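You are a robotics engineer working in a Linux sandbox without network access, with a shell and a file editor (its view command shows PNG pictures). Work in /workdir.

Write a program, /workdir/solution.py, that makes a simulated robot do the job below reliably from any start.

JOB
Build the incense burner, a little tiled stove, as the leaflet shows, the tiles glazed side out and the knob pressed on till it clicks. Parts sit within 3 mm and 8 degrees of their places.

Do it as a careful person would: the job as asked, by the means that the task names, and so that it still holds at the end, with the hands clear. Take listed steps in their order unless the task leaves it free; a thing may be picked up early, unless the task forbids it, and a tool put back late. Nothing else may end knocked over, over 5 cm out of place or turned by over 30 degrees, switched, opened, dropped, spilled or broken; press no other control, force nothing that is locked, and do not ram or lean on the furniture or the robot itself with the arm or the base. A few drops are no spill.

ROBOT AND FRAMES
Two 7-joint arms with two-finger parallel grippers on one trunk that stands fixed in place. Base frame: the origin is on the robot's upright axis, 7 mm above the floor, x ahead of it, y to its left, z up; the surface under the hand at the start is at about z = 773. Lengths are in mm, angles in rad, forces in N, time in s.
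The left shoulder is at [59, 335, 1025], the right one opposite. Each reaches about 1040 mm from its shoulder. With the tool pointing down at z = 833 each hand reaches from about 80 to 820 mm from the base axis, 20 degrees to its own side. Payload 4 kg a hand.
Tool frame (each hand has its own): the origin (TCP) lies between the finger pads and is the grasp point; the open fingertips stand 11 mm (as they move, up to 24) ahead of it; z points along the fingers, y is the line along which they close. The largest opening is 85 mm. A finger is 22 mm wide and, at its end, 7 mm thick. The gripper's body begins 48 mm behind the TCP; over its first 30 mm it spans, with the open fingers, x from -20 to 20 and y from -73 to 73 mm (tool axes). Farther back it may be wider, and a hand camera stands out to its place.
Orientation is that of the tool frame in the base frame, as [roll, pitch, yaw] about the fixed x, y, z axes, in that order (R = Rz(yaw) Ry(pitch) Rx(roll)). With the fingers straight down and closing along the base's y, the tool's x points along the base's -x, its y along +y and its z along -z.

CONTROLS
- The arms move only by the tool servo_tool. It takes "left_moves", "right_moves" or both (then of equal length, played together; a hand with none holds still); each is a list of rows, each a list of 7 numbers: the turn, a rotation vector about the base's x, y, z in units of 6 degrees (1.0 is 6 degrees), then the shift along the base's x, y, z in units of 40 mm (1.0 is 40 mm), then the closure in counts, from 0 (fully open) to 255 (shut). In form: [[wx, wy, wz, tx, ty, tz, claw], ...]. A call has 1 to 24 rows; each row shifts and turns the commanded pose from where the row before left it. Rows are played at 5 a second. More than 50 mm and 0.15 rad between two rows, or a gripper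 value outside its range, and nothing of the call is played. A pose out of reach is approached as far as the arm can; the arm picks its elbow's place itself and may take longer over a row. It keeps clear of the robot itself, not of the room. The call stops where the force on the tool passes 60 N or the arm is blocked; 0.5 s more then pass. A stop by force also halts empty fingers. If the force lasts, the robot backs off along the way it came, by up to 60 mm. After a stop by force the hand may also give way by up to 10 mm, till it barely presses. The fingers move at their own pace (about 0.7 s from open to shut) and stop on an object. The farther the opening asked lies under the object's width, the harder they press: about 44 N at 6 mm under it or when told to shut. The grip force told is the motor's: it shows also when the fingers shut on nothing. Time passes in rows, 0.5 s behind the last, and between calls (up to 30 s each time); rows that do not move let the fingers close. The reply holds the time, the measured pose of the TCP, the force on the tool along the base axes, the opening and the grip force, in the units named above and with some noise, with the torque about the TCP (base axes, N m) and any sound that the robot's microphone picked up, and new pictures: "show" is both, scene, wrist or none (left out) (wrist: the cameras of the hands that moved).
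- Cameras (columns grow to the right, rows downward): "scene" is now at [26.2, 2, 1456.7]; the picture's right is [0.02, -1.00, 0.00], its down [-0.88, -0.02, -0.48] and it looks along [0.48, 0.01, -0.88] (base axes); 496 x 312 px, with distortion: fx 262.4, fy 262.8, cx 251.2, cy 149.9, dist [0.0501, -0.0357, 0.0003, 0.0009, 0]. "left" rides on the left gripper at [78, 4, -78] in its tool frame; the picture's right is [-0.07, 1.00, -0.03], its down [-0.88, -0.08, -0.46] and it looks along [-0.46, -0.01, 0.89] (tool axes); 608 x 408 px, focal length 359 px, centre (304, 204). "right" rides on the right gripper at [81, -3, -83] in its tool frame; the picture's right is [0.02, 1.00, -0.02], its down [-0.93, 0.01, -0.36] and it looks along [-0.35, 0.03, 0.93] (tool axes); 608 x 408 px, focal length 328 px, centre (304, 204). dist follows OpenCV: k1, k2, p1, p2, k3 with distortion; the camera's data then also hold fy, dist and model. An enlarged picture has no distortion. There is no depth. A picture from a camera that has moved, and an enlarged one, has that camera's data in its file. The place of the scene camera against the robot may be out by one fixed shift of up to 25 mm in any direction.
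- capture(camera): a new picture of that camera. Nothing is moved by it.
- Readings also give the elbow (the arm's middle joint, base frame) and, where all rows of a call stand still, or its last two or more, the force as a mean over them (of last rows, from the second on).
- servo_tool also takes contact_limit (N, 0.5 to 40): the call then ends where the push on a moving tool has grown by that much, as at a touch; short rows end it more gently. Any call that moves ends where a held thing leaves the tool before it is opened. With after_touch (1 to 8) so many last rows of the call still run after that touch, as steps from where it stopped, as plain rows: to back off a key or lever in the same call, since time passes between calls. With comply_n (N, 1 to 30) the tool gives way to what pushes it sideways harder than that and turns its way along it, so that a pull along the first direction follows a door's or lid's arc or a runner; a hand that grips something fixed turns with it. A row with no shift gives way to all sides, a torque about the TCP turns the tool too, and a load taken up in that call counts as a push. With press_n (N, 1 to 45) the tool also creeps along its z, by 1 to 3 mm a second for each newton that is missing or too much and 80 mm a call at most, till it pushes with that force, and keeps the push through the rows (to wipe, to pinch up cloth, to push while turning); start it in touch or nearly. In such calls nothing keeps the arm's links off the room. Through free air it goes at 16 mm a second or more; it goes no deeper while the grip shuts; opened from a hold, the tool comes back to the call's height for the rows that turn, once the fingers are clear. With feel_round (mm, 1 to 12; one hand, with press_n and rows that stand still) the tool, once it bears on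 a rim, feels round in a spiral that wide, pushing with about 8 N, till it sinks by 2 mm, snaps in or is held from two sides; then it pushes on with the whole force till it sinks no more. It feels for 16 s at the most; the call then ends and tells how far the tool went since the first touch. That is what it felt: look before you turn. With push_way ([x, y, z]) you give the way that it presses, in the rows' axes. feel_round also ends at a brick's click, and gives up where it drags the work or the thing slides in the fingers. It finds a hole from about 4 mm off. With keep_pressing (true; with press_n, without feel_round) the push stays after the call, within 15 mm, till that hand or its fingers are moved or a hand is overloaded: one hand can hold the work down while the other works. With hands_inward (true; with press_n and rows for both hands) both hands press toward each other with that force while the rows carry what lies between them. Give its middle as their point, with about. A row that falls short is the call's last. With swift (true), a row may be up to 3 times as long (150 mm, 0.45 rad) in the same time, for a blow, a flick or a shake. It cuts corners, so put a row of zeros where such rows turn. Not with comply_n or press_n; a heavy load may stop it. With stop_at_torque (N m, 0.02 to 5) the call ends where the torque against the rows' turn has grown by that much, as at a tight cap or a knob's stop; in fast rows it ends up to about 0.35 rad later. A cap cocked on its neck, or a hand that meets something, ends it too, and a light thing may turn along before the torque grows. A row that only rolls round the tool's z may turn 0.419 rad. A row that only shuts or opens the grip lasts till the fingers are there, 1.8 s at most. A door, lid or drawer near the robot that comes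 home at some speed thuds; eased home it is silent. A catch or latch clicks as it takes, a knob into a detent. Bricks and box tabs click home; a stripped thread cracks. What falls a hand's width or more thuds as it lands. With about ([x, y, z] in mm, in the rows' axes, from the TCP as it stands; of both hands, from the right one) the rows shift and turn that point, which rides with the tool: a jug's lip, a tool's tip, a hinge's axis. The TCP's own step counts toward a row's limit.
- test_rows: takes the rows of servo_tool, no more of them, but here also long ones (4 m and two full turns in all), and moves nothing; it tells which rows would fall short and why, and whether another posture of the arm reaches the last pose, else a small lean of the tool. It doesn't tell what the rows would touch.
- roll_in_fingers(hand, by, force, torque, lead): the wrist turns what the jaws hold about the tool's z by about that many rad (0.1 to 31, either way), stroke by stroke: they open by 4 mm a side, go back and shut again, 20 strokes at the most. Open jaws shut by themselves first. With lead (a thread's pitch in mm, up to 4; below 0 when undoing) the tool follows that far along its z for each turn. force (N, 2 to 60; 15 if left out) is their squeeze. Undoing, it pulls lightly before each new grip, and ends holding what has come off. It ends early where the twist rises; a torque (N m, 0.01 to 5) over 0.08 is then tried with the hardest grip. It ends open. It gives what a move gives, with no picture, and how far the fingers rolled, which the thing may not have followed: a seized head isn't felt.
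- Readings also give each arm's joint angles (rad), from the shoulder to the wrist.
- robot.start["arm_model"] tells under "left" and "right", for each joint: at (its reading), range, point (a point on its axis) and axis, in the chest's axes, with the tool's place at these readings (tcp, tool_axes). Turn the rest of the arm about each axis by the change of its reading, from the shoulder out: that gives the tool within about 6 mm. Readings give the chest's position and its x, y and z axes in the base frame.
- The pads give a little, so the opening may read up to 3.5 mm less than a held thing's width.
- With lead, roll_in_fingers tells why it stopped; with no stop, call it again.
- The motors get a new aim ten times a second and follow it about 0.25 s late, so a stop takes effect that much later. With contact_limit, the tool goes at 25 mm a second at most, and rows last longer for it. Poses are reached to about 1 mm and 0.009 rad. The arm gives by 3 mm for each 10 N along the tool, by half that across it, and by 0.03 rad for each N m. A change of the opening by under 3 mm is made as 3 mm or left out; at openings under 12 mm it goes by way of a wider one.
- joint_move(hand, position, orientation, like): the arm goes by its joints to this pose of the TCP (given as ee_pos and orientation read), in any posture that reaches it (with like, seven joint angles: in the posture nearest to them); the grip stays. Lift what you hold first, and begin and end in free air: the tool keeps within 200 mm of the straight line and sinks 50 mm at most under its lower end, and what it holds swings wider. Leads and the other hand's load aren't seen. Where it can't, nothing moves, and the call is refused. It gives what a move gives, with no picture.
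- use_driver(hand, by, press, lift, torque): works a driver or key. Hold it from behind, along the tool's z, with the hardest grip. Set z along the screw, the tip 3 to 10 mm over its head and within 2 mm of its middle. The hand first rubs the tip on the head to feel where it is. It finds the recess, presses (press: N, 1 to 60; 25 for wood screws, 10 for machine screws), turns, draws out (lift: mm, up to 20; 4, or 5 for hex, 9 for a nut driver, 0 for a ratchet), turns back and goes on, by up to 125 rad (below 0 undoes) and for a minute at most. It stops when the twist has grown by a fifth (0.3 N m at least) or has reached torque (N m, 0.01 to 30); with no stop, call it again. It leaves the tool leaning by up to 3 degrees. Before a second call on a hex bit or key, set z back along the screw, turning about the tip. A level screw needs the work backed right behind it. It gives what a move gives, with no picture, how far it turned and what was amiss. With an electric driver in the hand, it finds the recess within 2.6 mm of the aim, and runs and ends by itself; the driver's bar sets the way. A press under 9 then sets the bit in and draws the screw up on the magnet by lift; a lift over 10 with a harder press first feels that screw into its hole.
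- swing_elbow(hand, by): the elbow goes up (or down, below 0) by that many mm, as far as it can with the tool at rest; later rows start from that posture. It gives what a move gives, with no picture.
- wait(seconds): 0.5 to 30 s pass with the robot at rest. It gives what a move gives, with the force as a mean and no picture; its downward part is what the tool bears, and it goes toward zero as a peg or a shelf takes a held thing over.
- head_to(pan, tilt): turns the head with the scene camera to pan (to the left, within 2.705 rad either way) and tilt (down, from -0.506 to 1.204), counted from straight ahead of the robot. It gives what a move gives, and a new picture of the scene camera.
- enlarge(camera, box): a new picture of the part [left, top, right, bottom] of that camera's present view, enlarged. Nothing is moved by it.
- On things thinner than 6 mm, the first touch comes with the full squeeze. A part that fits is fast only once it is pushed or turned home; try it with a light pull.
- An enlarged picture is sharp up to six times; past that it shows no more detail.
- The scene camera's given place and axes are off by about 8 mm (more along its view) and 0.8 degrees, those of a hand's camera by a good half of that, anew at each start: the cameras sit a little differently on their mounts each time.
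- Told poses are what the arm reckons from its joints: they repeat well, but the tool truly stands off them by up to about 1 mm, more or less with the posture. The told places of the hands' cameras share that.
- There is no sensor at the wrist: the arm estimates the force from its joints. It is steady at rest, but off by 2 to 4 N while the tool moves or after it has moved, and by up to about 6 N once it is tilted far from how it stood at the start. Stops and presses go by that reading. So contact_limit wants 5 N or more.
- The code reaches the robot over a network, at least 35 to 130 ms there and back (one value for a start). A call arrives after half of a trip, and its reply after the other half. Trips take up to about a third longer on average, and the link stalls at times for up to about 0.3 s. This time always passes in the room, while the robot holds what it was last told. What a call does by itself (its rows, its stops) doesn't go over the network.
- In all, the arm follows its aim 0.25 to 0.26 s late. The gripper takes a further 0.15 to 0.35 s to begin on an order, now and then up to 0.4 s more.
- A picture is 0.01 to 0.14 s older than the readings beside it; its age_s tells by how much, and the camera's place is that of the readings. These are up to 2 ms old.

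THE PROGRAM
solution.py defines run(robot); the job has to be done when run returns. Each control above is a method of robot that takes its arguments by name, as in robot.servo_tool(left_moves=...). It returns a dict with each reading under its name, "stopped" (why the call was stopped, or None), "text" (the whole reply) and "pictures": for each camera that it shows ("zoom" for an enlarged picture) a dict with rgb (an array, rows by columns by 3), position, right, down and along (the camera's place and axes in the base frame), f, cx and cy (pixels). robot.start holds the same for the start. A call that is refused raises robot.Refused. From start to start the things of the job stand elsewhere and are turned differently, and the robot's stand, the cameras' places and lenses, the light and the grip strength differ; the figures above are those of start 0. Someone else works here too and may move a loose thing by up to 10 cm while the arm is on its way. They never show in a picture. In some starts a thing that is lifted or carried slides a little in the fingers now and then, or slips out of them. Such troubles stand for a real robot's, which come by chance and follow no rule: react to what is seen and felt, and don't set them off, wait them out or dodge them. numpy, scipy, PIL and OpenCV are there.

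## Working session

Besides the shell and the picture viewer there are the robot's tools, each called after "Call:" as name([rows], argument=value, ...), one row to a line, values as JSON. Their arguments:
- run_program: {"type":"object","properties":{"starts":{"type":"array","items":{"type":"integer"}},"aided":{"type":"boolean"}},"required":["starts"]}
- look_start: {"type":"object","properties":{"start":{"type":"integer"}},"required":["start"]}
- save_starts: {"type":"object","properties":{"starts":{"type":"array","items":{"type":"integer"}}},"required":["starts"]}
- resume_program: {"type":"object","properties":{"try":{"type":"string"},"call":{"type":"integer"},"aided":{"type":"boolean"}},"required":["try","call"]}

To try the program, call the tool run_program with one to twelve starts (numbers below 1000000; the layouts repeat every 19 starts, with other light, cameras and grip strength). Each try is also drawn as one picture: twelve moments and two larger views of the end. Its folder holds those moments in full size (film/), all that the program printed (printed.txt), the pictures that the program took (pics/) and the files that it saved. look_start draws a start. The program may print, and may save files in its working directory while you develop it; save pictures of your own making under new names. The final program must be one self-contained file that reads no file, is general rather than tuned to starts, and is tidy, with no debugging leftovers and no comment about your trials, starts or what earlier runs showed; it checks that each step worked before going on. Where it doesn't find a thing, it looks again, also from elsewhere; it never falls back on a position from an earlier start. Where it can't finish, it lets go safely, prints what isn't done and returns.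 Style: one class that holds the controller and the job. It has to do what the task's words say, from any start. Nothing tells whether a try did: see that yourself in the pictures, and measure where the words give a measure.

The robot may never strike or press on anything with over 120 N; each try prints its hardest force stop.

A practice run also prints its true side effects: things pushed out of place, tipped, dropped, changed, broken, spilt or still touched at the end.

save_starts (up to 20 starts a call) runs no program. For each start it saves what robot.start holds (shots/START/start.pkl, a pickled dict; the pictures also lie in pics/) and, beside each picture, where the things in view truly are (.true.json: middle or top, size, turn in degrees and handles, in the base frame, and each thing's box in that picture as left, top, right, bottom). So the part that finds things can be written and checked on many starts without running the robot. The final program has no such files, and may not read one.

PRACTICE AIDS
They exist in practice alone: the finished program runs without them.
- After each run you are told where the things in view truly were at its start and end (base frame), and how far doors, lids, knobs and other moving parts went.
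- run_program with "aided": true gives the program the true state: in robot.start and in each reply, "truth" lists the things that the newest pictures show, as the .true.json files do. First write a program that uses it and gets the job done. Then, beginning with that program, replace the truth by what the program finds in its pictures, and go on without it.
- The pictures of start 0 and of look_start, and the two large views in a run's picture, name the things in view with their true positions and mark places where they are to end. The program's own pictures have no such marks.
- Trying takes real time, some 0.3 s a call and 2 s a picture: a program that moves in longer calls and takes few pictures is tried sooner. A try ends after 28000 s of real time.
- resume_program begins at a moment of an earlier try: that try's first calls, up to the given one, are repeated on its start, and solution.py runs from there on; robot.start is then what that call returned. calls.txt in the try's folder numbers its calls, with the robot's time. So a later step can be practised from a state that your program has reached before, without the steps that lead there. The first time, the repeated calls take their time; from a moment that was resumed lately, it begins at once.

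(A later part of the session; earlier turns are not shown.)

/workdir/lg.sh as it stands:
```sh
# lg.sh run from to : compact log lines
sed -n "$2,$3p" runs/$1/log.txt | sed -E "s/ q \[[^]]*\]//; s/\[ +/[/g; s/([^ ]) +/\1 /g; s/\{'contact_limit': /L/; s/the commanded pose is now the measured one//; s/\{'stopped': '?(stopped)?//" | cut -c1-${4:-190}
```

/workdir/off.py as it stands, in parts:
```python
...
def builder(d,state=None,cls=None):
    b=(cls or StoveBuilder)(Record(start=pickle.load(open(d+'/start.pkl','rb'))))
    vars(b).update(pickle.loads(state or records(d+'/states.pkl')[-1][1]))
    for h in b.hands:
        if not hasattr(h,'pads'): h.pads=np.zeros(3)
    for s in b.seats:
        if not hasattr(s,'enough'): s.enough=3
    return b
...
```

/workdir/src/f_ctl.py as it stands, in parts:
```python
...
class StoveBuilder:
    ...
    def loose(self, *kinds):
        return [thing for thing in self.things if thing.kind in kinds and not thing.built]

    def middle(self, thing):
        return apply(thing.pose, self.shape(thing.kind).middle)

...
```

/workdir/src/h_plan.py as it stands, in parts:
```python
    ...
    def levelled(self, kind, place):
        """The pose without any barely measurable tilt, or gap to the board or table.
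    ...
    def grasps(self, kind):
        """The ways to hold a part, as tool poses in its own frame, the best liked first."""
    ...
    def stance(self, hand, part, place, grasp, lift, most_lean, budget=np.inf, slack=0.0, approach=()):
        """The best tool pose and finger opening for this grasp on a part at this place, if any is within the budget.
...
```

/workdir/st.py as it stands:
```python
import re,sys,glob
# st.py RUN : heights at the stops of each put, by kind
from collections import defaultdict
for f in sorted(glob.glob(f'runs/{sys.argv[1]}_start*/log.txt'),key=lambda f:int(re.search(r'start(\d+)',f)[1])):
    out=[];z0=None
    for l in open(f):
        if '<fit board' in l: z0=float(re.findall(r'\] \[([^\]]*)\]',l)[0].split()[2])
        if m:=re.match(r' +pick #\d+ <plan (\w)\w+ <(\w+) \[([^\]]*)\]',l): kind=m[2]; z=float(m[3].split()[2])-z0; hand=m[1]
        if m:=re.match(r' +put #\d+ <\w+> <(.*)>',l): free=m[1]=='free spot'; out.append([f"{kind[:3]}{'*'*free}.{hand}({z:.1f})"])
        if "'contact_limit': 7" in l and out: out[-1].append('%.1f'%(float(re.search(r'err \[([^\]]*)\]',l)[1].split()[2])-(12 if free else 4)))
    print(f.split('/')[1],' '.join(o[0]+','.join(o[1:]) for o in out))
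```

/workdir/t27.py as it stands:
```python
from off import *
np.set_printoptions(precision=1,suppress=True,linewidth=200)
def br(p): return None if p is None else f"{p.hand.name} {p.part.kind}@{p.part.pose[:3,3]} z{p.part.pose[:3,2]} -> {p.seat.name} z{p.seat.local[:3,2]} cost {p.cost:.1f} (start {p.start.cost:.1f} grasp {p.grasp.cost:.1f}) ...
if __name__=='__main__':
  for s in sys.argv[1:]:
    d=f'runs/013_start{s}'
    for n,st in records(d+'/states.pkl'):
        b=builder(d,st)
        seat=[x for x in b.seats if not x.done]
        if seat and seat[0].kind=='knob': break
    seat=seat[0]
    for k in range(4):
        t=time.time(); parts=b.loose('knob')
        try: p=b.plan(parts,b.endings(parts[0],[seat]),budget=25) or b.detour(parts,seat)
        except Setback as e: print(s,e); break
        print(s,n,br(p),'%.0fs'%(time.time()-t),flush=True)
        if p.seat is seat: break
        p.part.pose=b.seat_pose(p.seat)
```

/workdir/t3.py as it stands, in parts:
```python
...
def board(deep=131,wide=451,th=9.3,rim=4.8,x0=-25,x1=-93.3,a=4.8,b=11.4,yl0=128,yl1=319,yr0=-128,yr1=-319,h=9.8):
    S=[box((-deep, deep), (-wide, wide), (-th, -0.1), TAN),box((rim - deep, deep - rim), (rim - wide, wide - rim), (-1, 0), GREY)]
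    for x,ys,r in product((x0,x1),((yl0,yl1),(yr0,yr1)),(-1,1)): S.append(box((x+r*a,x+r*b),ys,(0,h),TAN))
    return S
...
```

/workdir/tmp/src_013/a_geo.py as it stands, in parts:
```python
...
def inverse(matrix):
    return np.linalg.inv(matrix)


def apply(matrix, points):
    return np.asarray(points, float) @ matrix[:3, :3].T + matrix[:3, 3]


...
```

Call:
run_program(starts=[20,21,24,25,26,27])

```text
start 20: the program ran to its end; ended at 864 s after 531 calls; force stops 0; side effects: none; picture: runs/015_start20/film.png
truly, at the start (base frame, mm): model stove frame middle [532.0, 72.0, 843.0], turned -29.0 degrees; model bench middle [398.0, 447.0, 810.0], turned -61.0 degrees; model bench middle [495.0, -332.0, 810.0], turned 97.0 degrees; fire door tile middle [471.0, -168.0, 814.0], turned -85.0 degrees; stove tile middle [433.0, 281.0, 814.0], turned 95.0 degrees; stove tile middle [427.0, 348.0, 814.0], turned 95.0 degrees; stove tile middle [465.0, -101.0, 814.0], turned 95.0 degrees; stove tile middle [439.0, 214.0, 814.0], turned -85.0 degrees; stove tile middle [476.0, -235.0, 814.0], turned 95.0 degrees; stove tile middle [508.0, 220.0, 814.0], turned 95.0 degrees; stove tile middle [502.0, 287.0, 814.0], turned 95.0 degrees; stove tile middle [496.0, 354.0, 814.0], turned 95.0 degrees; stove tile middle [550.0, -88.0, 814.0], turned 93.0 degrees; stove tile middle [539.0, -162.0, 814.0], turned -84.0 degrees; stove tile middle [545.0, -229.0, 814.0], turned 95.0 degrees; stove cornice middle [596.0, 412.0, 806.0], turned 159.0 degrees
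truly, at the end (base frame, mm): model stove frame middle [532.0, 71.0, 843.0], turned -29.0 degrees; model bench middle [611.0, 36.0, 821.0], turned -30.0 degrees; model bench middle [462.0, 121.0, 821.0], turned 150.0 degrees; fire door tile middle [499.0, 68.0, 830.0], turned -29.0 degrees; stove tile middle [574.0, 89.0, 872.0], turned 151.0 degrees; stove tile middle [584.0, 52.0, 830.0], turned 61.0 degrees; stove tile middle [499.0, 68.0, 872.0], turned -29.0 degrees; stove tile middle [547.0, 42.0, 830.0], turned -29.0 degrees; stove tile middle [489.0, 107.0, 872.0], turned -120.0 degrees; stove tile middle [526.0, 117.0, 872.0], turned 151.0 degrees; stove tile middle [584.0, 52.0, 872.0], turned 61.0 degrees; stove tile middle [574.0, 89.0, 830.0], turned 151.0 degrees; stove tile middle [526.0, 116.0, 830.0], turned 151.0 degrees; stove tile middle [547.0, 41.0, 872.0], turned -30.0 degrees; stove tile middle [489.0, 107.0, 830.0], turned -119.0 degrees; stove cornice middle [537.0, 78.0, 899.0], turned 151.0 degrees
The incense burner is built.

start 21: the program ran to its end; ended at 920 s after 514 calls; force stops 0; side effects: none; picture: runs/015_start21/film.png
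truly, at the start (base frame, mm): model stove frame middle [473.0, 27.0, 829.0], turned -102.0 degrees; model bench middle [335.0, 424.0, 796.0], turned -141.0 degrees; model bench middle [495.0, -289.0, 796.0], turned -111.0 degrees; fire door tile middle [383.0, 172.0, 800.0], turned 95.0 degrees; stove tile middle [371.0, -272.0, 800.0], turned 96.0 degrees; stove tile middle [355.0, 247.0, 800.0], turned -76.0 degrees; stove tile middle [372.0, 306.0, 800.0], turned 95.0 degrees; stove tile middle [381.0, -139.0, 800.0], turned 114.0 degrees; stove tile middle [416.0, -210.0, 800.0], turned 95.0 degrees; stove tile middle [422.0, -277.0, 800.0], turned 95.0 degrees; stove cornice middle [521.0, 285.0, 791.0], turned 25.0 degrees; stove dome middle [583.0, -353.0, 808.0], turned -56.0 degrees; dome knob middle [623.0, -282.0, 778.0], turned 67.0 degrees; rechargeable battery middle [650.0, -255.0, 777.0], turned 100.0 degrees; stove leaflet middle [650.0, 17.0, 904.0], turned -85.0 degrees; rechargeable battery middle [703.0, -275.0, 777.0], turned 105.0 degrees
truly, at the end (base frame, mm): model stove frame middle [474.0, 28.0, 829.0], turned -102.0 degrees; model bench middle [465.0, -58.0, 807.0], turned 78.0 degrees; fire door tile middle [461.0, 60.0, 816.0], turned -102.0 degrees; stove tile middle [449.0, 5.0, 816.0], turned -102.0 degrees; stove tile middle [471.0, -28.0, 816.0], turned -12.0 degrees; stove tile middle [504.0, -7.0, 816.0], turned 78.0 degrees; stove cornice middle [482.0, 28.0, 884.0], turned 78.0 degrees; stove dome middle [483.0, 29.0, 917.0], turned 80.0 degrees; dome knob middle [483.0, 29.0, 950.0], turned -36.0 degrees; candle lighter trigger button middle [436.0, -546.0, 795.0], slid to -0.0 (shut 0.0, open 3.0); candle lighter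 middle [447.0, -543.0, 781.0], turned -76.0 degrees; raclette cheese slice middle [444.0, -714.0, 786.0], turned 105.0 degrees; raclette cheese slice middle [450.0, -784.0, 786.0], turned 100.0 degrees; snack board middle [450.0, -784.0, 776.0], turned 99.0 degrees; raclette pan middle [617.0, -641.0, 780.0], turned -69.0 degrees; morris board middle [395.0, 797.0, 777.0], turned 95.0 degrees
truly, parts that move: candle lighter trigger button slides from 0 (shut) to 3 (open) mm: -0 at the start, -0 to -0 on the way, -0 at the end
The incense burner is built.

start 24: the program ran to its end; ended at 928 s after 499 calls; force stops 0; side effects: none; picture: runs/015_start24/film.png
truly, at the start (base frame, mm): model stove frame middle [563.0, 46.0, 831.0], turned -80.0 degrees; model bench middle [434.0, 368.0, 796.0], turned 78.0 degrees; model bench middle [568.0, -345.0, 800.0], turned 85.0 degrees; fire door tile middle [451.0, -170.0, 804.0], turned 87.0 degrees; stove tile middle [469.0, 236.0, 804.0], turned 86.0 degrees; stove tile middle [429.0, 305.0, 804.0], turned 100.0 degrees; stove tile middle [419.0, -109.0, 804.0], turned 85.0 degrees; stove tile middle [413.0, -173.0, 804.0], turned 85.0 degrees; stove tile middle [408.0, -236.0, 804.0], turned 85.0 degrees; stove tile middle [490.0, 180.0, 804.0], turned 86.0 degrees; stove tile middle [515.0, 248.0, 804.0], turned 85.0 degrees; stove tile middle [501.0, 300.0, 804.0], turned 85.0 degrees; stove tile middle [461.0, -100.0, 804.0], turned 69.0 degrees; stove tile middle [444.0, 190.0, 804.0], turned 85.0 degrees; stove tile middle [452.0, -250.0, 804.0], turned 96.0 degrees; stove cornice middle [588.0, 405.0, 796.0], turned 133.0 degrees
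truly, at the end (base frame, mm): model stove frame middle [563.0, 46.0, 831.0], turned -80.0 degrees; model bench middle [586.0, -34.0, 810.0], turned 100.0 degrees; fire door tile middle [541.0, 68.0, 819.0], turned -80.0 degrees; stove tile middle [562.0, 99.0, 858.0], turned -170.0 degrees; stove tile middle [593.0, 77.0, 858.0], turned 100.0 degrees; stove tile middle [550.0, 16.0, 858.0], turned -80.0 degrees; stove tile middle [593.0, 77.0, 819.0], turned 100.0 degrees; stove tile middle [562.0, 99.0, 819.0], turned -170.0 degrees; stove tile middle [581.0, -5.0, 858.0], turned 10.0 degrees; stove tile middle [581.0, -4.0, 819.0], turned 10.0 degrees; stove tile middle [602.0, 26.0, 858.0], turned 100.0 degrees; stove tile middle [541.0, 68.0, 858.0], turned -80.0 degrees; stove cornice middle [572.0, 47.0, 884.0], turned 100.0 degrees; incense dish middle [573.0, 47.0, 895.0], turned -97.0 degrees; incense cone middle [572.0, 47.0, 909.0], turned 135.0 degrees; stove dome middle [573.0, 47.0, 915.0], turned -148.0 degrees
The incense burner is built.

start 25: the program ran to its end; ended at 1184 s after 591 calls; force stops 0; side effects: none; picture: runs/015_start25/film.png
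truly, at the start (base frame, mm): model stove frame middle [416.0, 38.0, 830.0], turned -102.0 degrees; model bench middle [272.0, 76.0, 797.0], turned -140.0 degrees; model bench middle [283.0, -319.0, 797.0], turned 159.0 degrees; fire door tile middle [342.0, -129.0, 801.0], turned 85.0 degrees; stove tile middle [306.0, 263.0, 801.0], turned 85.0 degrees; stove tile middle [328.0, 314.0, 801.0], turned 86.0 degrees; stove tile middle [273.0, -123.0, 801.0], turned 85.0 degrees; stove tile middle [267.0, -190.0, 801.0], turned 85.0 degrees; stove tile middle [282.0, -243.0, 801.0], turned 74.0 degrees; stove tile middle [370.0, 189.0, 801.0], turned 85.0 degrees; stove tile middle [353.0, 251.0, 801.0], turned 81.0 degrees; stove tile middle [382.0, 325.0, 801.0], turned 85.0 degrees; stove tile middle [300.0, 195.0, 801.0], turned 85.0 degrees; stove tile middle [317.0, -185.0, 801.0], turned 85.0 degrees; stove tile middle [331.0, -264.0, 801.0], turned 85.0 degrees; stove cornice middle [482.0, 317.0, 793.0], turned -126.0 degrees
truly, at the end (base frame, mm): model stove frame middle [416.0, 36.0, 830.0], turned -102.0 degrees; model bench middle [408.0, -51.0, 808.0], turned -102.0 degrees; model bench middle [443.0, 120.0, 808.0], turned -101.0 degrees; fire door tile middle [403.0, 67.0, 817.0], turned -102.0 degrees; stove tile middle [391.0, 12.0, 859.0], turned -102.0 degrees; stove tile middle [392.0, 12.0, 817.0], turned -102.0 degrees; stove tile middle [436.0, 89.0, 859.0], turned 168.0 degrees; stove tile middle [403.0, 67.0, 859.0], turned -102.0 degrees; stove tile middle [414.0, -21.0, 817.0], turned -12.0 degrees; stove tile middle [447.0, 1.0, 859.0], turned 78.0 degrees; stove cornice middle [426.0, 33.0, 886.0], turned -102.0 degrees; incense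 dish middle [426.0, 34.0, 899.0], turned -68.0 degrees; stove dome middle [426.0, 33.0, 919.0], turned -33.0 degrees; dome knob middle [509.0, -77.0, 788.0], turned -34.0 degrees; candle lighter trigger button middle [325.0, -578.0, 795.0], slid to -0.0 (shut 0.0, open 3.0); candle lighter middle [335.0, -582.0, 781.0], turned -111.0 degrees
truly, parts that move: candle lighter trigger button slides from 0 (shut) to 3 (open) mm: -0 at the start, -0 to -0 on the way, -0 at the end
the bench does not go into its place
the dish is not where it should be
the knob slipped from the left hand
no hand can take the knob as it lies
no hand can take the knob as it lies
no hand can take the knob as it lies
no hand can take the knob as it lies
no hand can take the knob as it lies
no hand can take the knob as it lies
no hand can take the knob as it lies
no hand can take the knob as it lies
Not done: knob

start 26: the program ran to its end; ended at 853 s after 488 calls; force stops 0; side effects: none; picture: runs/015_start26/film.png
truly, at the start (base frame, mm): model stove frame middle [532.0, 140.0, 833.0], turned -101.0 degrees; model bench middle [412.0, 257.0, 801.0], turned -61.0 degrees; model bench middle [394.0, -258.0, 801.0], turned 172.0 degrees; fire door tile middle [472.0, -121.0, 805.0], turned 92.0 degrees; stove tile middle [391.0, 372.0, 805.0], turned 92.0 degrees; stove tile middle [411.0, 430.0, 805.0], turned 102.0 degrees; stove tile middle [402.0, 5.0, 805.0], turned 92.0 degrees; stove tile middle [387.0, -59.0, 805.0], turned 88.0 degrees; stove tile middle [406.0, -123.0, 805.0], turned 92.0 degrees; stove tile middle [477.0, 294.0, 805.0], turned 80.0 degrees; stove tile middle [431.0, 377.0, 805.0], turned 102.0 degrees; stove tile middle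 [455.0, 438.0, 805.0], turned 92.0 degrees; stove tile middle [468.0, 7.0, 805.0], turned 91.0 degrees; stove tile middle [448.0, -62.0, 805.0], turned 94.0 degrees; stove tile middle [393.0, 308.0, 805.0], turned -90.0 degrees; stove cornice middle [593.0, 429.0, 797.0], turned 175.0 degrees
truly, at the end (base frame, mm): model stove frame middle [533.0, 140.0, 833.0], turned -101.0 degrees; model bench middle [556.0, 219.0, 811.0], turned 79.0 degrees; model bench middle [526.0, 58.0, 811.0], turned -101.0 degrees; fire door tile middle [520.0, 169.0, 820.0], turned -101.0 degrees; stove tile middle [551.0, 191.0, 860.0], turned 169.0 degrees; stove tile middle [572.0, 159.0, 820.0], turned 79.0 degrees; stove tile middle [572.0, 160.0, 860.0], turned 80.0 degrees; stove tile middle [520.0, 170.0, 860.0], turned -101.0 degrees; stove tile middle [531.0, 86.0, 820.0], turned -11.0 degrees; stove tile middle [562.0, 107.0, 820.0], turned 80.0 degrees; stove tile middle [562.0, 108.0, 860.0], turned 79.0 degrees; stove tile middle [510.0, 117.0, 820.0], turned -101.0 degrees; stove tile middle [532.0, 87.0, 860.0], turned -11.0 degrees; stove tile middle [551.0, 191.0, 820.0], turned 170.0 degrees; stove tile middle [510.0, 118.0, 860.0], turned -101.0 degrees; stove cornice middle [541.0, 139.0, 886.0], turned 79.0 degrees
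The incense burner is built.

start 27: the program ran to its end; ended at 926 s after 531 calls; force stops 0; side effects: none; picture: runs/015_start27/film.png
truly, at the start (base frame, mm): model stove frame middle [351.0, 112.0, 842.0], turned 4.0 degrees; model bench middle [358.0, 461.0, 811.0], turned 68.0 degrees; model bench middle [465.0, -322.0, 802.0], turned -1.0 degrees; fire door tile middle [343.0, 416.0, 814.0], turned -84.0 degrees; stove tile middle [261.0, 350.0, 814.0], turned 94.0 degrees; stove tile middle [266.0, 286.0, 814.0], turned 94.0 degrees; stove tile middle [287.0, -15.0, 814.0], turned 94.0 degrees; stove tile middle [292.0, -79.0, 814.0], turned 94.0 degrees; stove tile middle [296.0, -143.0, 814.0], turned 94.0 degrees; stove tile middle [355.0, 286.0, 814.0], turned 107.0 degrees; stove tile middle [307.0, 356.0, 814.0], turned 101.0 degrees; stove tile middle [236.0, 417.0, 814.0], turned -84.0 degrees; stove tile middle [353.0, -10.0, 814.0], turned 94.0 degrees; stove tile middle [357.0, -74.0, 814.0], turned 93.0 degrees; stove tile middle [362.0, -138.0, 814.0], turned 94.0 degrees; stove cornice middle [431.0, 344.0, 806.0], turned -171.0 degrees
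truly, at the end (base frame, mm): model stove frame middle [351.0, 112.0, 842.0], turned 5.0 degrees; model bench middle [432.0, 127.0, 821.0], turned -175.0 degrees; model bench middle [269.0, 114.0, 821.0], turned 5.0 degrees; fire door tile middle [326.0, 92.0, 830.0], turned 4.0 degrees; stove tile middle [375.0, 149.0, 869.0], turned -176.0 degrees; stove tile middle [298.0, 116.0, 830.0], turned -86.0 degrees; stove tile middle [298.0, 116.0, 869.0], turned -85.0 degrees; stove tile middle [379.0, 96.0, 830.0], turned 5.0 degrees; stove tile middle [379.0, 96.0, 869.0], turned 5.0 degrees; stove cornice middle [352.0, 120.0, 895.0], turned -175.0 degrees; incense cone middle [351.0, 120.0, 921.0], turned -65.0 degrees; stove dome middle [352.0, 120.0, 926.0], turned -20.0 degrees; dome knob middle [352.0, 120.0, 957.0], turned -167.0 degrees; raclette cheese slice middle [368.0, -567.0, 802.0], turned 105.0 degrees; raclette cheese slice middle [374.0, -636.0, 802.0], turned 100.0 degrees; snack board middle [374.0, -636.0, 792.0], turned 99.0 degrees
The incense burner is built.
```

```bash
cd /workdir; python st.py 015 2>&1 | sed 's/015_start//; s/til\.[lr]([-0-9.]*)-\?[01]\.[0-9] //g' | cut -c1-420; grep -n '!!' runs/015_start25/log.txt | head -8
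```

```text
20 ben.r(-0.6)6.8 ben.l(1.5)5.7 doo.r(1.0)5.4 til.r(1.2)5.7 til.l(1.7)6.2 til.l(0.9)5.8 til.l(0.6)6.1 til.r(0.9)4.9 til.r(-0.2)6.3 til.r(0.1)5.0 til.l(0.4)5.6 til.l(1.0)5.6 til.l(0.1)6.1 til.r(1.0)5.6 cor.l(-0.2)6.9 dis.r(1.0)5.5 con.r(0.9)5.4 dom.r(0.3)5.3 kno*.l(8.6)-0.4 kno.l(-0.2)8.1
21 ben.r(-0.7)12.1,6.5 ben.l(-0.3)6.3 doo.l(-0.1)5.3 til.r(0.8)7.5 til.l(0.9)5.7 til.l(0.7)5.9 til.r(0.5)5.4 til.r(0.5)5.1 til.r(0.2)5.0 til.r(0.3)5.1 til.r(0.6)5.1 til.l(0.5)7.2 til.r(0.7)5.7 til.l(0.4)5.4 cor.l(0.2)7.0 dis.l(-0.1)5.9 con.l(0.4)4.1,5.7 dom.r(0.5)4.9 kno*.r(-0.6)-2.3 kno*.l(7.9)-2.1 kno.r(-0.1)7.1
24 ben.r(-0.1)6.1 ben.l(-3.6)5.5 doo.r(1.2)6.1 til.r(1.1)4.8 til.l(1.4)5.6 til.r(1.0)5.7 til.l(0.9)5.5 til.l(0.7)5.1 til.r(1.0)5.5 til.r(0.7)5.2 til.l(1.1)5.4 til.r(0.5)5.8 til.l(1.0)4.9 til.l(1.1)5.5 cor.l(-0.0)6.6 dis.l(0.5)6.0 con.r(0.8)6.3 dom.r(0.4)6.1 kno*.r(-0.7)-2.3 kno*.l(7.4)-3.6 kno.l(-0.2)7.9
25 ben.r(-0.2)6.2 ben.r(0.2)14.5,11.5,10.7,8.6,11.0,12.9,11.5,11.2,8.4 ben*.r(0.2)0.2 ben.r(0.1)5.6 doo.l(-0.2)5.3 til.l(-0.0)6.5 til.l(0.2)5.2 til.l(1.4)5.3 til.r(1.3)5.7 til.r(0.8)6.0 til.l(0.9)4.7 til.l(0.5)5.4 til.r(0.3)5.3 til.l(0.4)4.9 til.r(0.2)4.1 til.l(-0.1)6.2 cor.l(-0.5)6.3 dis.l(-0.5)5.6 con.r(0.7)6.5 dom.r(0.8)6.2 kno*.r(8.6)-2.2 kno*.l(8.1)
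26 ben.l(-0.4)6.5 ben.l(0.1)13.9,5.9 doo.l(0.9)5.7 til.l(0.4)5.7 til.r(0.9)6.6 til.l(-0.5)5.1 til.l(0.2)4.7 til.l(1.1)6.3 til.l(0.9)5.8 til.l(0.3)5.0 til.r(-0.2)6.3 til.l(0.7)5.9 til.l(-0.2)5.4 til.l(0.2)5.9 cor.l(-0.4)5.6 dis.r(-7.8)7.3 con.l(1.0)6.4 dom.r(0.9)5.7 kno*.r(8.6)-2.5 kno.l(0.2)7.1
27 ben.r(-8.5)9.1,10.6,10.9,10.4,15.2,5.2 ben.l(0.5)6.4 doo.l(1.3)5.4 til.r(-0.6)7.0 til.r(0.1)5.4 til.r(1.0)5.6 til.r(0.2)5.8 til.l(1.2)5.9 til.r(-0.1)5.1 til.r(-0.4)5.3 til.r(1.1)6.0 til.l(0.4)6.0 til.r(1.2)7.7 til.l(0.9)5.0 cor.l(0.2)6.5 dis.l(-0.4)7.0 con.r(1.0)5.9 dom.l(0.4)5.6 kno*.r(8.0)-2.2 kno*.r(7.6)-1.7 kno.l(-0.0)8.3
201:  !! put the bench does not go into its place
202: !! fill the bench does not go into its place
678:  !! put the dish is not where it should be
679: !! fill the dish is not where it should be
797:  !! put the knob slipped from the left hand
798: !! fill the knob slipped from the left hand
812:  !! detour no hand can take the knob as it lies
813: !! fill no hand can take the knob as it lies
```

```bash
cd /workdir; grep -n "4" st.py | head; sh lg.sh 015_start25 100 200 150 | grep -v "L8\|view\|sight_load #\|  \. r #[0-9]* [1-4] " | head -60
```

```text
10:        if "'contact_limit': 7" in l and out: out[-1].append('%.1f'%(float(re.search(r'err \[([^\]]*)\]',l)[1].split()[2])-(12 if free else 4)))
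   . r #120 5 [272.94 74.97 877.71] err [0.26 0.63 -0.21] F [0.5, -1.4, -1.3] gap 62.2 88.7 t 160.4 
 put #120 <right> <right bench bench>
   . r #121 14 [406.69 -50.99 853.88] err [0.01 -0.01 -0.48] F [0.0, 0.8, 0.7] gap 62.2 88.8 t 163.9 
  = measure <fit frame q0.66 s0.89 c0.52 n532 v[0.47 0.05 0. 0. 0. -0. ] [416.25 36.86 779.73] z[0. -0. 1.] y-102.3> 0.0s
   = measure <fit bench q0.48 s0.55 c0.85 n185 v[-0.62 0.03 -0.01 0. 0. -0. ] [406.39 -51.27 816.06] z[0. 0. 1.] y-102.4> 0.0s
  = sight_load 0.42 0.0s
   . r #127 11 [407.1 -51.34 816.73] err [0.4 -0.26 18.47] F [-0.3, -1.0, -0.3] gap 62.2 88.4 t 169.3 L7} "stopped in row 4 (right hand): the force on
  correct_height #127 <right> -3.73
  = measure <fit frame q0.64 s0.89 c0.48 n520 v[-0.07 0.07 0. 0. 0. -0. ] [416.19 36.92 779.74] z[0. -0. 1.] y-102.3> 0.0s
   = measure <fit bench q0.65 s0.74 c0.89 n173 v[-0.26 -0.07 -0.01 -0. 0. 0. ] [406.43 -50.99 808.23] z[-0. 0. 1.] y-102.4> 0.0s
  = sight_load 0.24 0.1s
   . r #135 11 [407.39 -48.81 819.69] err [0.41 -0.09 15.51] F [-0.5, 0.1, 1.7] gap 62.2 88.6 t 176.6 L7} "stopped in row 6 (right hand): the force on
  correct_height #135 <right> 0.00
  = measure <fit frame q0.63 s0.88 c0.46 n521 v[-0.43 -0.25 0. -0. 0. 0. ] [415.75 36.63 779.74] z[0. 0. 1.] y-102.2> 0.0s
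   = measure <fit bench q0.67 s0.76 c0.90 n182 v[-0.02 -0.12 0. -0. 0. 0. ] [406.6 -51.02 808.18] z[-0. 0. 1.] y-102.0> 0.0s
  = sight_load 0.10 0.1s
   . r #141 11 [407.44 -48.2 820.43] err [0.76 0.3 14.67] F [-0.5, -1.6, 1.9] gap 62.2 89.2 t 182.5 L7} "stopped in row 6 (right hand): the force on t
  correct_height #141 <right> 0.17
  = measure <fit frame q0.63 s0.88 c0.46 n525 v[0.14 0.21 0. -0. 0. -0. ] [415.89 36.84 779.74] z[0. 0. 1.] y-102.3> 0.0s
   = measure <fit bench q0.67 s0.75 c0.90 n196 v[-0.01 0.1 0.01 -0. 0. 0. ] [406.73 -50.81 808.28] z[0. 0. 1.] y-102.5> 0.0s
  = sight_load 0.11 0.1s
   . r #147 11 [406.96 -49.83 820.15] err [-0.36 -0.47 12.55] F [0.0, -1.3, 0.6] gap 62.2 89.0 t 188.8 L7} "stopped in row 7 (right hand): the force o
  correct_height #147 <right> 2.38
  = measure <fit frame q0.65 s0.88 c0.50 n512 v[0.36 0.02 0. 0. 0. 0. ] [416.25 36.88 779.74] z[0. -0. 1.] y-102.3> 0.0s
   = measure <fit bench q0.45 s0.51 c0.88 n185 v[-0.22 0.08 -0. -0. -0. 0. ] [406.38 -50.8 807.99] z[-0. 0. 1.] y-102.1> 0.0s
  = sight_load 0.23 0.1s
   . r #153 11 [406.41 -49.95 817.73] err [-0.11 0.05 14.97] F [0.0, -1.5, 0.0] gap 62.2 88.5 t 194.7 L7} "stopped in row 6 (right hand): the force on
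  correct_height #153 <right> -0.03
  = measure <fit frame q0.64 s0.88 c0.50 n519 v[-0.19 0.08 0. -0. 0. 0. ] [416.06 36.94 779.74] z[0. 0. 1.] y-102.2> 0.0s
   = measure <fit bench q0.45 s0.51 c0.87 n195 v[-0.05 0.03 0. -0. -0. 0. ] [406.65 -50.7 808.09] z[0. 0. 1.] y-102.4> 0.0s
  = sight_load 0.06 0.1s
   . r #159 11 [408.23 -50.23 818.15] err [0.37 0.13 16.95] F [-0.6, 0.8, 1.8] gap 62.2 88.9 t 200.5 L7} "stopped in row 5 (right hand): the force on 
  correct_height #159 <right> -2.37
  = measure <fit frame q0.65 s0.90 c0.48 n519 v[0.26 0.07 0. 0. 0. -0. ] [416.33 37.02 779.73] z[0. -0. 1.] y-102.3> 0.0s
   = measure <fit bench q0.68 s0.77 c0.89 n177 v[0.22 -0.04 0.02 -0. 0. 0. ] [406.43 -50.62 808.16] z[0. 0. 1.] y-102.4> 0.0s
  = sight_load 0.22 0.1s
   . r #167 11 [407.99 -46.97 819.51] err [0.91 -0.23 15.49] F [0.7, -0.4, 0.5] gap 62.2 88.6 t 207.9 L7} "stopped in row 6 (right hand): the force on
  correct_height #167 <right> 0.06
  = measure <fit frame q0.64 s0.89 c0.47 n521 v[-0.08 -0.12 0. 0. 0. -0. ] [416.23 36.91 779.74] z[0. -0. 1.] y-102.3> 0.0s
   = measure <fit bench q0.68 s0.77 c0.89 n181 v[0.07 0.02 0.01 -0. 0. 0. ] [406.9 -50.5 808.46] z[0. 0. 1.] y-101.9> 0.0s
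  = sight_load 0.09 0.0s
   . r #173 11 [407.06 -50.71 819.99] err [0.54 -0.19 15.21] F [-0.9, -1.0, 1.6] gap 62.2 88.7 t 213.7 L7} "stopped in row 6 (right hand): the force o
  correct_height #173 <right> -0.20
  = measure <fit frame q0.67 s0.88 c0.54 n520 v[-0.15 0.03 0. -0. 0. 0. ] [416.08 36.9 779.74] z[0. 0. 1.] y-102.2> 0.0s
   = measure <fit bench q0.70 s0.79 c0.89 n184 v[0.02 0.02 0.01 -0. 0. 0. ] [406.98 -50.91 808.3 ] z[-0.01 0.01 1. ] y-102.4> 0.0s
  = sight_load 0.05 0.0s
   . r #181 11 [407.41 -48.84 820.52] err [-0.21 -0.06 12.38] F [-0.8, -0.5, 1.8] gap 62.2 88.3 t 221.3 L7} "stopped in row 7 (right hand): the force 
  correct_height #181 <right> 2.37
```

```bash
cd /workdir; sh lg.sh 015_start25 672 680 200;  sh lg.sh 015_start25 760 813 200 | grep -v "sight_load #"
```

```text
   view 83 put
  = measure <fit dish q0.38 s0.97 c0.13 n122 v[0.87 0.15 -0.01 -0. 0. -0. ] [425.46 33.35 889.76] z[0. 0. 1.] y-177.0> 0.0s
  = measure <fit dish q0.37 s0.97 c0.12 n120 v[1.23 -1.79 -0.01 0. 0. -0. ] [425.7 33.41 889.76] z[0. -0. 1.] y-177.1> 0.0s
  = measure <fit dish q0.37 s0.95 c0.12 n122 v[0.99 2.15 -0. -0. 0. -0. ] [425.69 33.35 889.76] z[0. 0. 1.] y-177.0> 0.0s
  = measure <fit dish q0.39 s0.99 c0.13 n120 v[-0.12 -0.01 0. 0. -0. -0. ] [425.73 33.37 889.76] z[0. 0. 1.] y-177.3> 0.0s
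  lose #479 <dish [424.59 33.2 889.77] z[0. 0. 1.] y-176.9> [424.59 33.2 898.89]
  !! put the dish is not where it should be
 !! fill the dish is not where it should be
recover #479
  = measure <fit knob q0.83 s0.96 c0.94 n118 v[-0.02 0.35 -0.01 0. 0. -0.01] [441.28 -229.57 787.85] z[-0.02 1. 0. ] y-83.4> 0.0s
   . r #539 8 [441.76 -218.57 808.2 ] err [0.24 -0.43 -0.2 ] F [-0.4, 0.2, 2.0] gap 28.1 0.1 t 853.9 L8} 
   . r #540 1 [441.76 -218.57 808.2 ] err [0.24 -0.43 -0.3 ] F [-0.3, 0.2, 2.0] gap 16.3 92.0 t 855.3 
   . r #541 5 [441.76 -218.57 868.2 ] err [0.14 -0.03 -0.2 ] F [-0.7, -0.5, 1.2] gap 16.3 91.4 t 856.9 
 put #541 <right> <free spot>
   . r #542 13 [447.05 -128.16 829.92] err [0.55 0.16 -0.42] F [-0.3, 0.6, 0.8] gap 16.3 92.2 t 860.1 
   view 94 put
   = measure <fit knob q0.66 s0.83 c0.95 n66 v[0.04 0.14 0. 0. 0. 0. ] [458.34 -129.26 809.02] z[-1. 0.09 0. ] y76.8> 0.0s
  = sight_load 0.14 0.0s
   . r #545 3 [447.08 -128.3 811.91] err [0.32 -0.2 -0.01] F [-0.3, 0.5, 1.9] gap 16.3 91.3 t 862.5 L8} 
   . r #546 8 [447.08 -128.3 797.93] err [0.42 -0.1 9.77] F [-0.4, -0.4, 1.2] gap 16.3 92.0 t 864.4 L7} "stopped in row 6 (right hand): the force on the tool changed by as much as was asked; the comma
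   . r #547 1 [447.08 -128.3 807.7 ] err [0.42 -0.1 0. ] F [-0.2, -0.3, 0.6] gap 16.3 91.2 t 865.1 
   . r #548 1 [447.08 -128.3 807.7 ] err [0.42 -0.1 0. ] F [-0.2, -0.2, 0.4] gap 28.5 0.1 t 866.3 
   . r #549 5 [447.08 -128.3 867.7 ] err [0.12 -0.3 0. ] F [-1.2, -0.7, 0.2] gap 28.5 0.3 t 867.8 
   view 95 put
  = measure <fit knob q0.84 s0.97 c0.93 n118 v[0.42 0.37 -0.01 -0. 0. -0.01] [457.91 -129.38 787.85] z[-1. 0.09 0. ] y23.5> 0.0s
  = measure <fit knob q0.84 s0.97 c0.93 n118 v[0.59 2.34 -0.01 0. 0. -0.01] [457.9 -129.45 787.85] z[-1. 0.1 0. ] y23.1> 0.0s
  = measure <fit knob q0.84 s0.98 c0.93 n118 v[0.25 -1.59 -0.01 -0. 0. -0. ] [457.92 -129.32 787.85] z[-1. 0.09 0. ] y23.7> 0.0s
  = measure <fit knob q0.83 s0.96 c0.94 n120 v[0.04 -0.01 -0.01 0. 0. 0. ] [457.96 -129.3 787.84] z[-1. 0.09 0. ] y22.5> 0.0s
 detour #551 [<knob [457.96 -129.3 787.84] z[-1. 0.09 0. ] y22.5>] <knob knob>
 = detour <plan left <knob [457.96 -129.3 787.84] z[-1. 0.09 0. ] y22.5> to free spot cost 8.5 w16.0 gap28 [18.74 0. 25.09] z[-0.78 0. -0.62] y180.0> 18.8s
 pick #551 <plan left <knob [457.96 -129.3 787.84] z[-1. 0.09 0. ] y22.5> to free spot cost 8.5 w16.0 gap28 [18.74 0. 25.09] z[-0.78 0. -0.62] y180.0>
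   . r #552 12 [391.2 -535.1 1054.8] err [-0.3 -1.5 -0.3] F [0.4, 0.3, -0.1] gap 28.5 0.1 t 890.9 
   . l #553 22 [395.81 -123.89 853.6 ] err [-0.11 -0.71 -0.5 ] F [0.2, -0.4, -2.1] gap 28.1 0.2 t 897.7 
   view 96 pick
  = measure <fit knob q0.77 s0.93 c0.84 n118 v[-1.61 0.23 -0.03 0. 0. 0. ] [456.35 -129.06 787.82] z[-1. 0.09 0. ] y-12.4> 0.0s
  = measure <fit knob q0.77 s0.93 c0.84 n119 v[-1.42 2.19 -0.03 0. 0. -0. ] [456.37 -129.11 787.83] z[-1. 0.09 0. ] y-7.1> 0.0s
  = measure <fit knob q0.77 s0.93 c0.84 n118 v[-1.79 -1.75 -0.03 0. 0. 0. ] [456.34 -129.05 787.83] z[-1. 0.09 0. ] y-12.2> 0.0s
  = measure <fit knob q0.77 s0.93 c0.84 n118 v[-0.05 0.02 0. 0. 0. -0. ] [456.3 -129.05 787.82] z[-1. 0.09 0. ] y-11.9> 0.0s
   . l #556 7 [431.69 -126.55 806.84] err [1.01 -0.45 -0.84] F [-0.8, -0.2, -1.4] gap 28.1 0.1 t 901.8 L8} 
   . l #557 1 [431.69 -126.55 806.84] err [0.21 -0.15 0.46] F [0.1, -1.0, -1.3] gap 28.1 0.0 t 902.6 L8} 
   . l #558 1 [431.69 -126.55 806.84] err [0.21 -0.15 0.26] F [0.1, -1.0, -1.4] gap 16.3 91.6 t 904.0 
   . l #559 5 [431.69 -126.55 866.84] err [0.21 -0.15 0.26] F [1.2, -0.8, -2.3] gap 16.3 91.5 t 905.5 
 put #559 <left> <free spot>
  lose #561 <knob [456.3 -129.05 787.82] z[-1. 0.09 0. ] y-11.9> [441.3 -141.8 830.3]
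   . l #561 34 [443.01 -142.37 826.28] err [-1.71 0.57 4.02] F [1.0, -1.5, -1.4] gap 0.0 72.1 t 912.8  in row 7 (left hand): the held thing left the tool; ', 'stopped in row 7 (left hand)': 'the held 
  !! put the knob slipped from the left hand
 !! fill the knob slipped from the left hand
recover #561
fill #562 <knob knob>
 find_again #562 <knob> [426.23 31.68 939.4 ] z[0. -0. 1.] y-71.9
   . l #564 30 [388.3 535.2 1054.8] err [-0.6 -0.4 -0.6] F [1.0, -0.1, -0.8] gap 0.0 72.2 t 921.6 
   . r #565 11 [429.56 -151.29 982.12] err [-0.36 -0.21 -0.02] F [-0.6, -2.4, 0.7] gap 85.1 0.0 t 924.5 
   view 97 find_again
   . r #571 7 [397.02 -248.08 946.86] err [-0.42 -0.22 -0.06] F [-0.4, -0.4, -0.3] gap 85.1 0.0 t 928.0 
   view 98 find_again
   . r #577 7 [467.35 -244.29 952.95] err [-0.35 0.09 -1.05] F [-0.8, -2.6, -0.2] gap 85.1 0.1 t 931.3 
   view 99 find_again
  = measure <fit knob q0.00 s0.00 c0.00 n0 v[0. 0. 0. 0. 0. 0.] [426.23 31.68 939.4 ] z[0. -0. 1.] y-71.9> 0.0s
  = search [<fit knob q0.63 s0.69 c0.89 n333 v[0.15 0.14 -0.96 -0.02 0.01 -0.01] [513.29 -68.39 786.55] z[-0.45 -0.89 0.02] y61.3>] 0.4s
 detour #582 [<knob [513.29 -68.39 786.55] z[-0.45 -0.89 0.02] y61.3>] <knob knob>
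  !! detour no hand can take the knob as it lies
 !! fill no hand can take the knob as it lies
```

```bash
cd /workdir; sed -i 's/(12 if free else 4)/10/' st.py; sh lg.sh 015_start25 84 260 170 | grep "view\|L7\|pick #" | tr '\n' '|' | sed 's/"stopped[^|]*//g; s/  */ /g' | cut -c1-2600; cat vw.py
```

```text
 view 23 put| pick #114 <plan right <bench [267.11 73.38 779.97] z[0.14 0.08 0.99] y40.1> to right bench cost 0.5 w61.9 gap74 [1.34 0. 36.06] z[-0.14 0. -0.99] y180.0>| view 24 pick| view 25 put| . r #127 11 [407.1 -51.34 816.73] err [0.4 -0.26 18.47] F [-0.3, -1.0, -0.3] gap 62.2 88.4 t 169.3 L7} | view 26 put| . r #135 11 [407.39 -48.81 819.69] err [0.41 -0.09 15.51] F [-0.5, 0.1, 1.7] gap 62.2 88.6 t 176.6 L7} | view 27 put| . r #141 11 [407.44 -48.2 820.43] err [0.76 0.3 14.67] F [-0.5, -1.6, 1.9] gap 62.2 89.2 t 182.5 L7} | view 28 put| . r #147 11 [406.96 -49.83 820.15] err [-0.36 -0.47 12.55] F [0.0, -1.3, 0.6] gap 62.2 89.0 t 188.8 L7} | view 29 put| . r #153 11 [406.41 -49.95 817.73] err [-0.11 0.05 14.97] F [0.0, -1.5, 0.0] gap 62.2 88.5 t 194.7 L7} | view 30 put| . r #159 11 [408.23 -50.23 818.15] err [0.37 0.13 16.95] F [-0.6, 0.8, 1.8] gap 62.2 88.9 t 200.5 L7} | view 31 put| . r #167 11 [407.99 -46.97 819.51] err [0.91 -0.23 15.49] F [0.7, -0.4, 0.5] gap 62.2 88.6 t 207.9 L7} | view 32 put| . r #173 11 [407.06 -50.71 819.99] err [0.54 -0.19 15.21] F [-0.9, -1.0, 1.6] gap 62.2 88.7 t 213.7 L7} | view 33 put| . r #181 11 [407.41 -48.84 820.52] err [-0.21 -0.06 12.38] F [-0.8, -0.5, 1.8] gap 62.2 88.3 t 221.3 L7} | view 34 put| . r #192 9 [295.67 18.25 806.96] err [-0.07 0.05 12.24] F [0.0, -0.1, 0.5] gap 62.2 88.5 t 236.1 L7} | view 35 put| pick #197 <plan right <bench [299.92 17.19 779.85] z[0. 0. 1.] y175.0> to right bench cost 0.5 w61.9 gap74 [1.34 0.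 36.06] z[-0.14 0. -0.99] y180.0>| view 36 pick| view 37 put| view 38 put| . r #211 11 [407.31 -51.46 820.52] err [-0.01 0.46 9.58] F [-0.5, -0.5, 1.7] gap 62.2 90.2 t 260.4 L7} | view 39 put| pick #216 <plan left <door [341.17 -129.33 779.49] z[-0.02 -0. 1. ] y85.2> to lower front left door cost 1.3 w8.2 gap20 [0. 0. 52.09] z[0. 0. -1.] y180.0>|
from off import *
# vw.py run n n n : views with the believed models drawn
def pic(d,r,k=1.0):
    b=builder(d,r['state']); v=asview(b,r); items=[]
    for t in b.things:
        if t.kind=='leaflet': continue
        P=v.tool@v.hand.grip if t is v.hand.load else t.pose; sh=b.shape(t.kind)
        items.append((sh,camera_from_base(v)@P,b.screens(v,apply(P,sh.middle),sh.radius,[t])))
    im=draw(v,items,k*608/v.rgb.shape[1]); cv2.putText(im,f"{r['n']} {r['tag']}",(3,14),0,.5,(0,255,255)); return im
if __name__=='__main__':
    ims=[]
    for a in sys.argv[1:]:
        if '_' in a: d='runs/'+a; R={r['n']:r for r in records(d+'/views.pkl')}
        else: ims.append(pic(d,R[int(a)]))
    mont(ims,'tmp/a.png',3 if len(ims)!=4 else 2)
```

```bash
cd /workdir; python vw.py 015_start25 24 26 36 38
```

```text
(no output)
```

View /workdir/tmp/a.png

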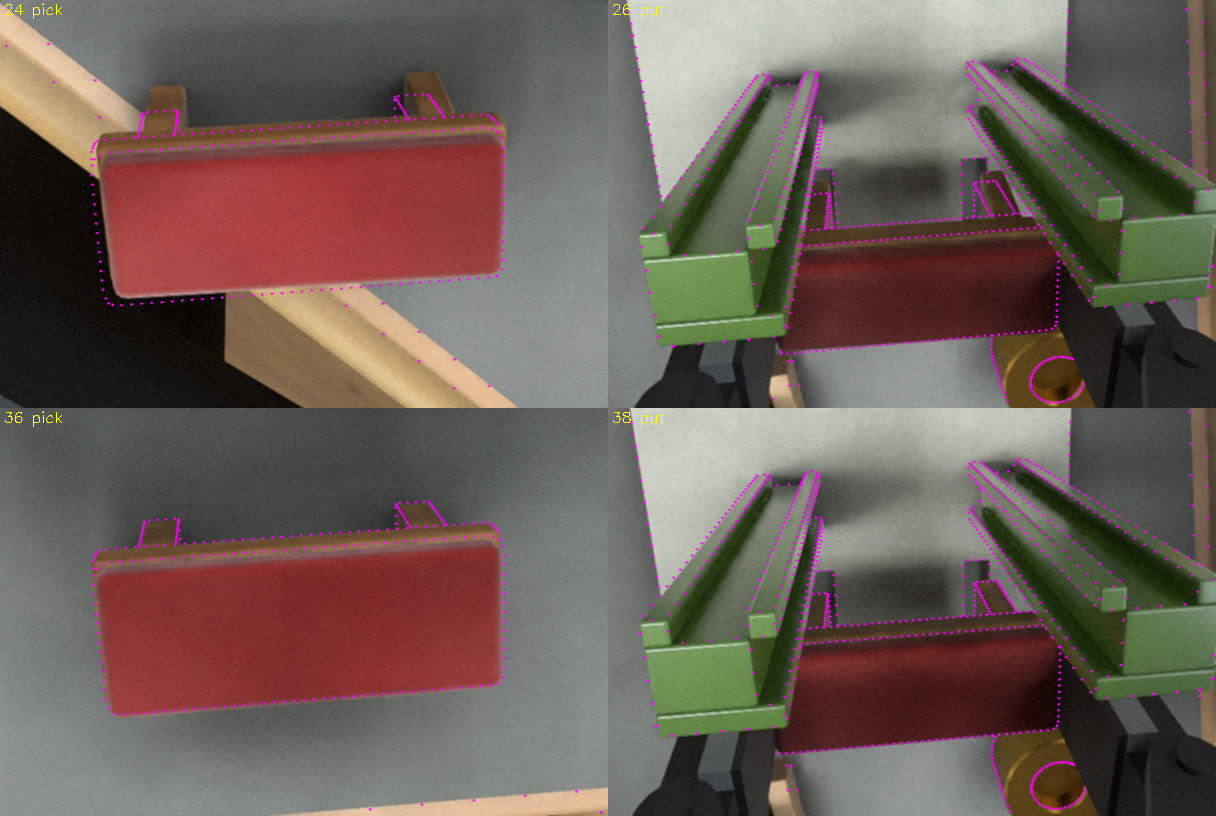

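```bash
cd /workdir; grep -n "search \[<fit bench" runs/015_start25/log.txt | cut -c1-330 | sed -E 's/ +/ /g'; python vw.py 015_start25 97 99; cat > t30.py <<'E'
from t27 import *
b=builder('runs/015_start25'); k=b.loose('knob')[0]
print(apply(inverse(b.board.pose),b.middle(k)),b.scale)
P=b.levelled('knob',k.pose)
for g in b.grasps('knob'):
    for h in b.hands[1:]:
        s=b.stance(h,k,P,g,60,1.1); s2=b.stance(h,k,P,g,60,1.1,approach=(30,60))
        if s: print(h.name,g.local[:3,2],round(g.width),'%.1f %.1f'%(g.cost,s.cost),s2 and round(s2.cost,1))
E
python t30.py | head -20
```

```text
55: = search [<fit bench q0.65 s0.68 c0.95 n850 v[-0.08 0.01 -0.59 0.02 -0.01 -0. ] [ 282.28 -318.88 779.53] z[-0.01 -0.02 1. ] y158.8>, <fit bench q0.64 s0.68 c0.92 n592 v[-1.54 -0.86 0.2 0.05 -0.03 0. ] [267.11 73.38 779.97] z[0.14 0.08 0.99] y40.1>] 5.1s
[136.7 -94.3   7.2] 1.0218092812772042
```

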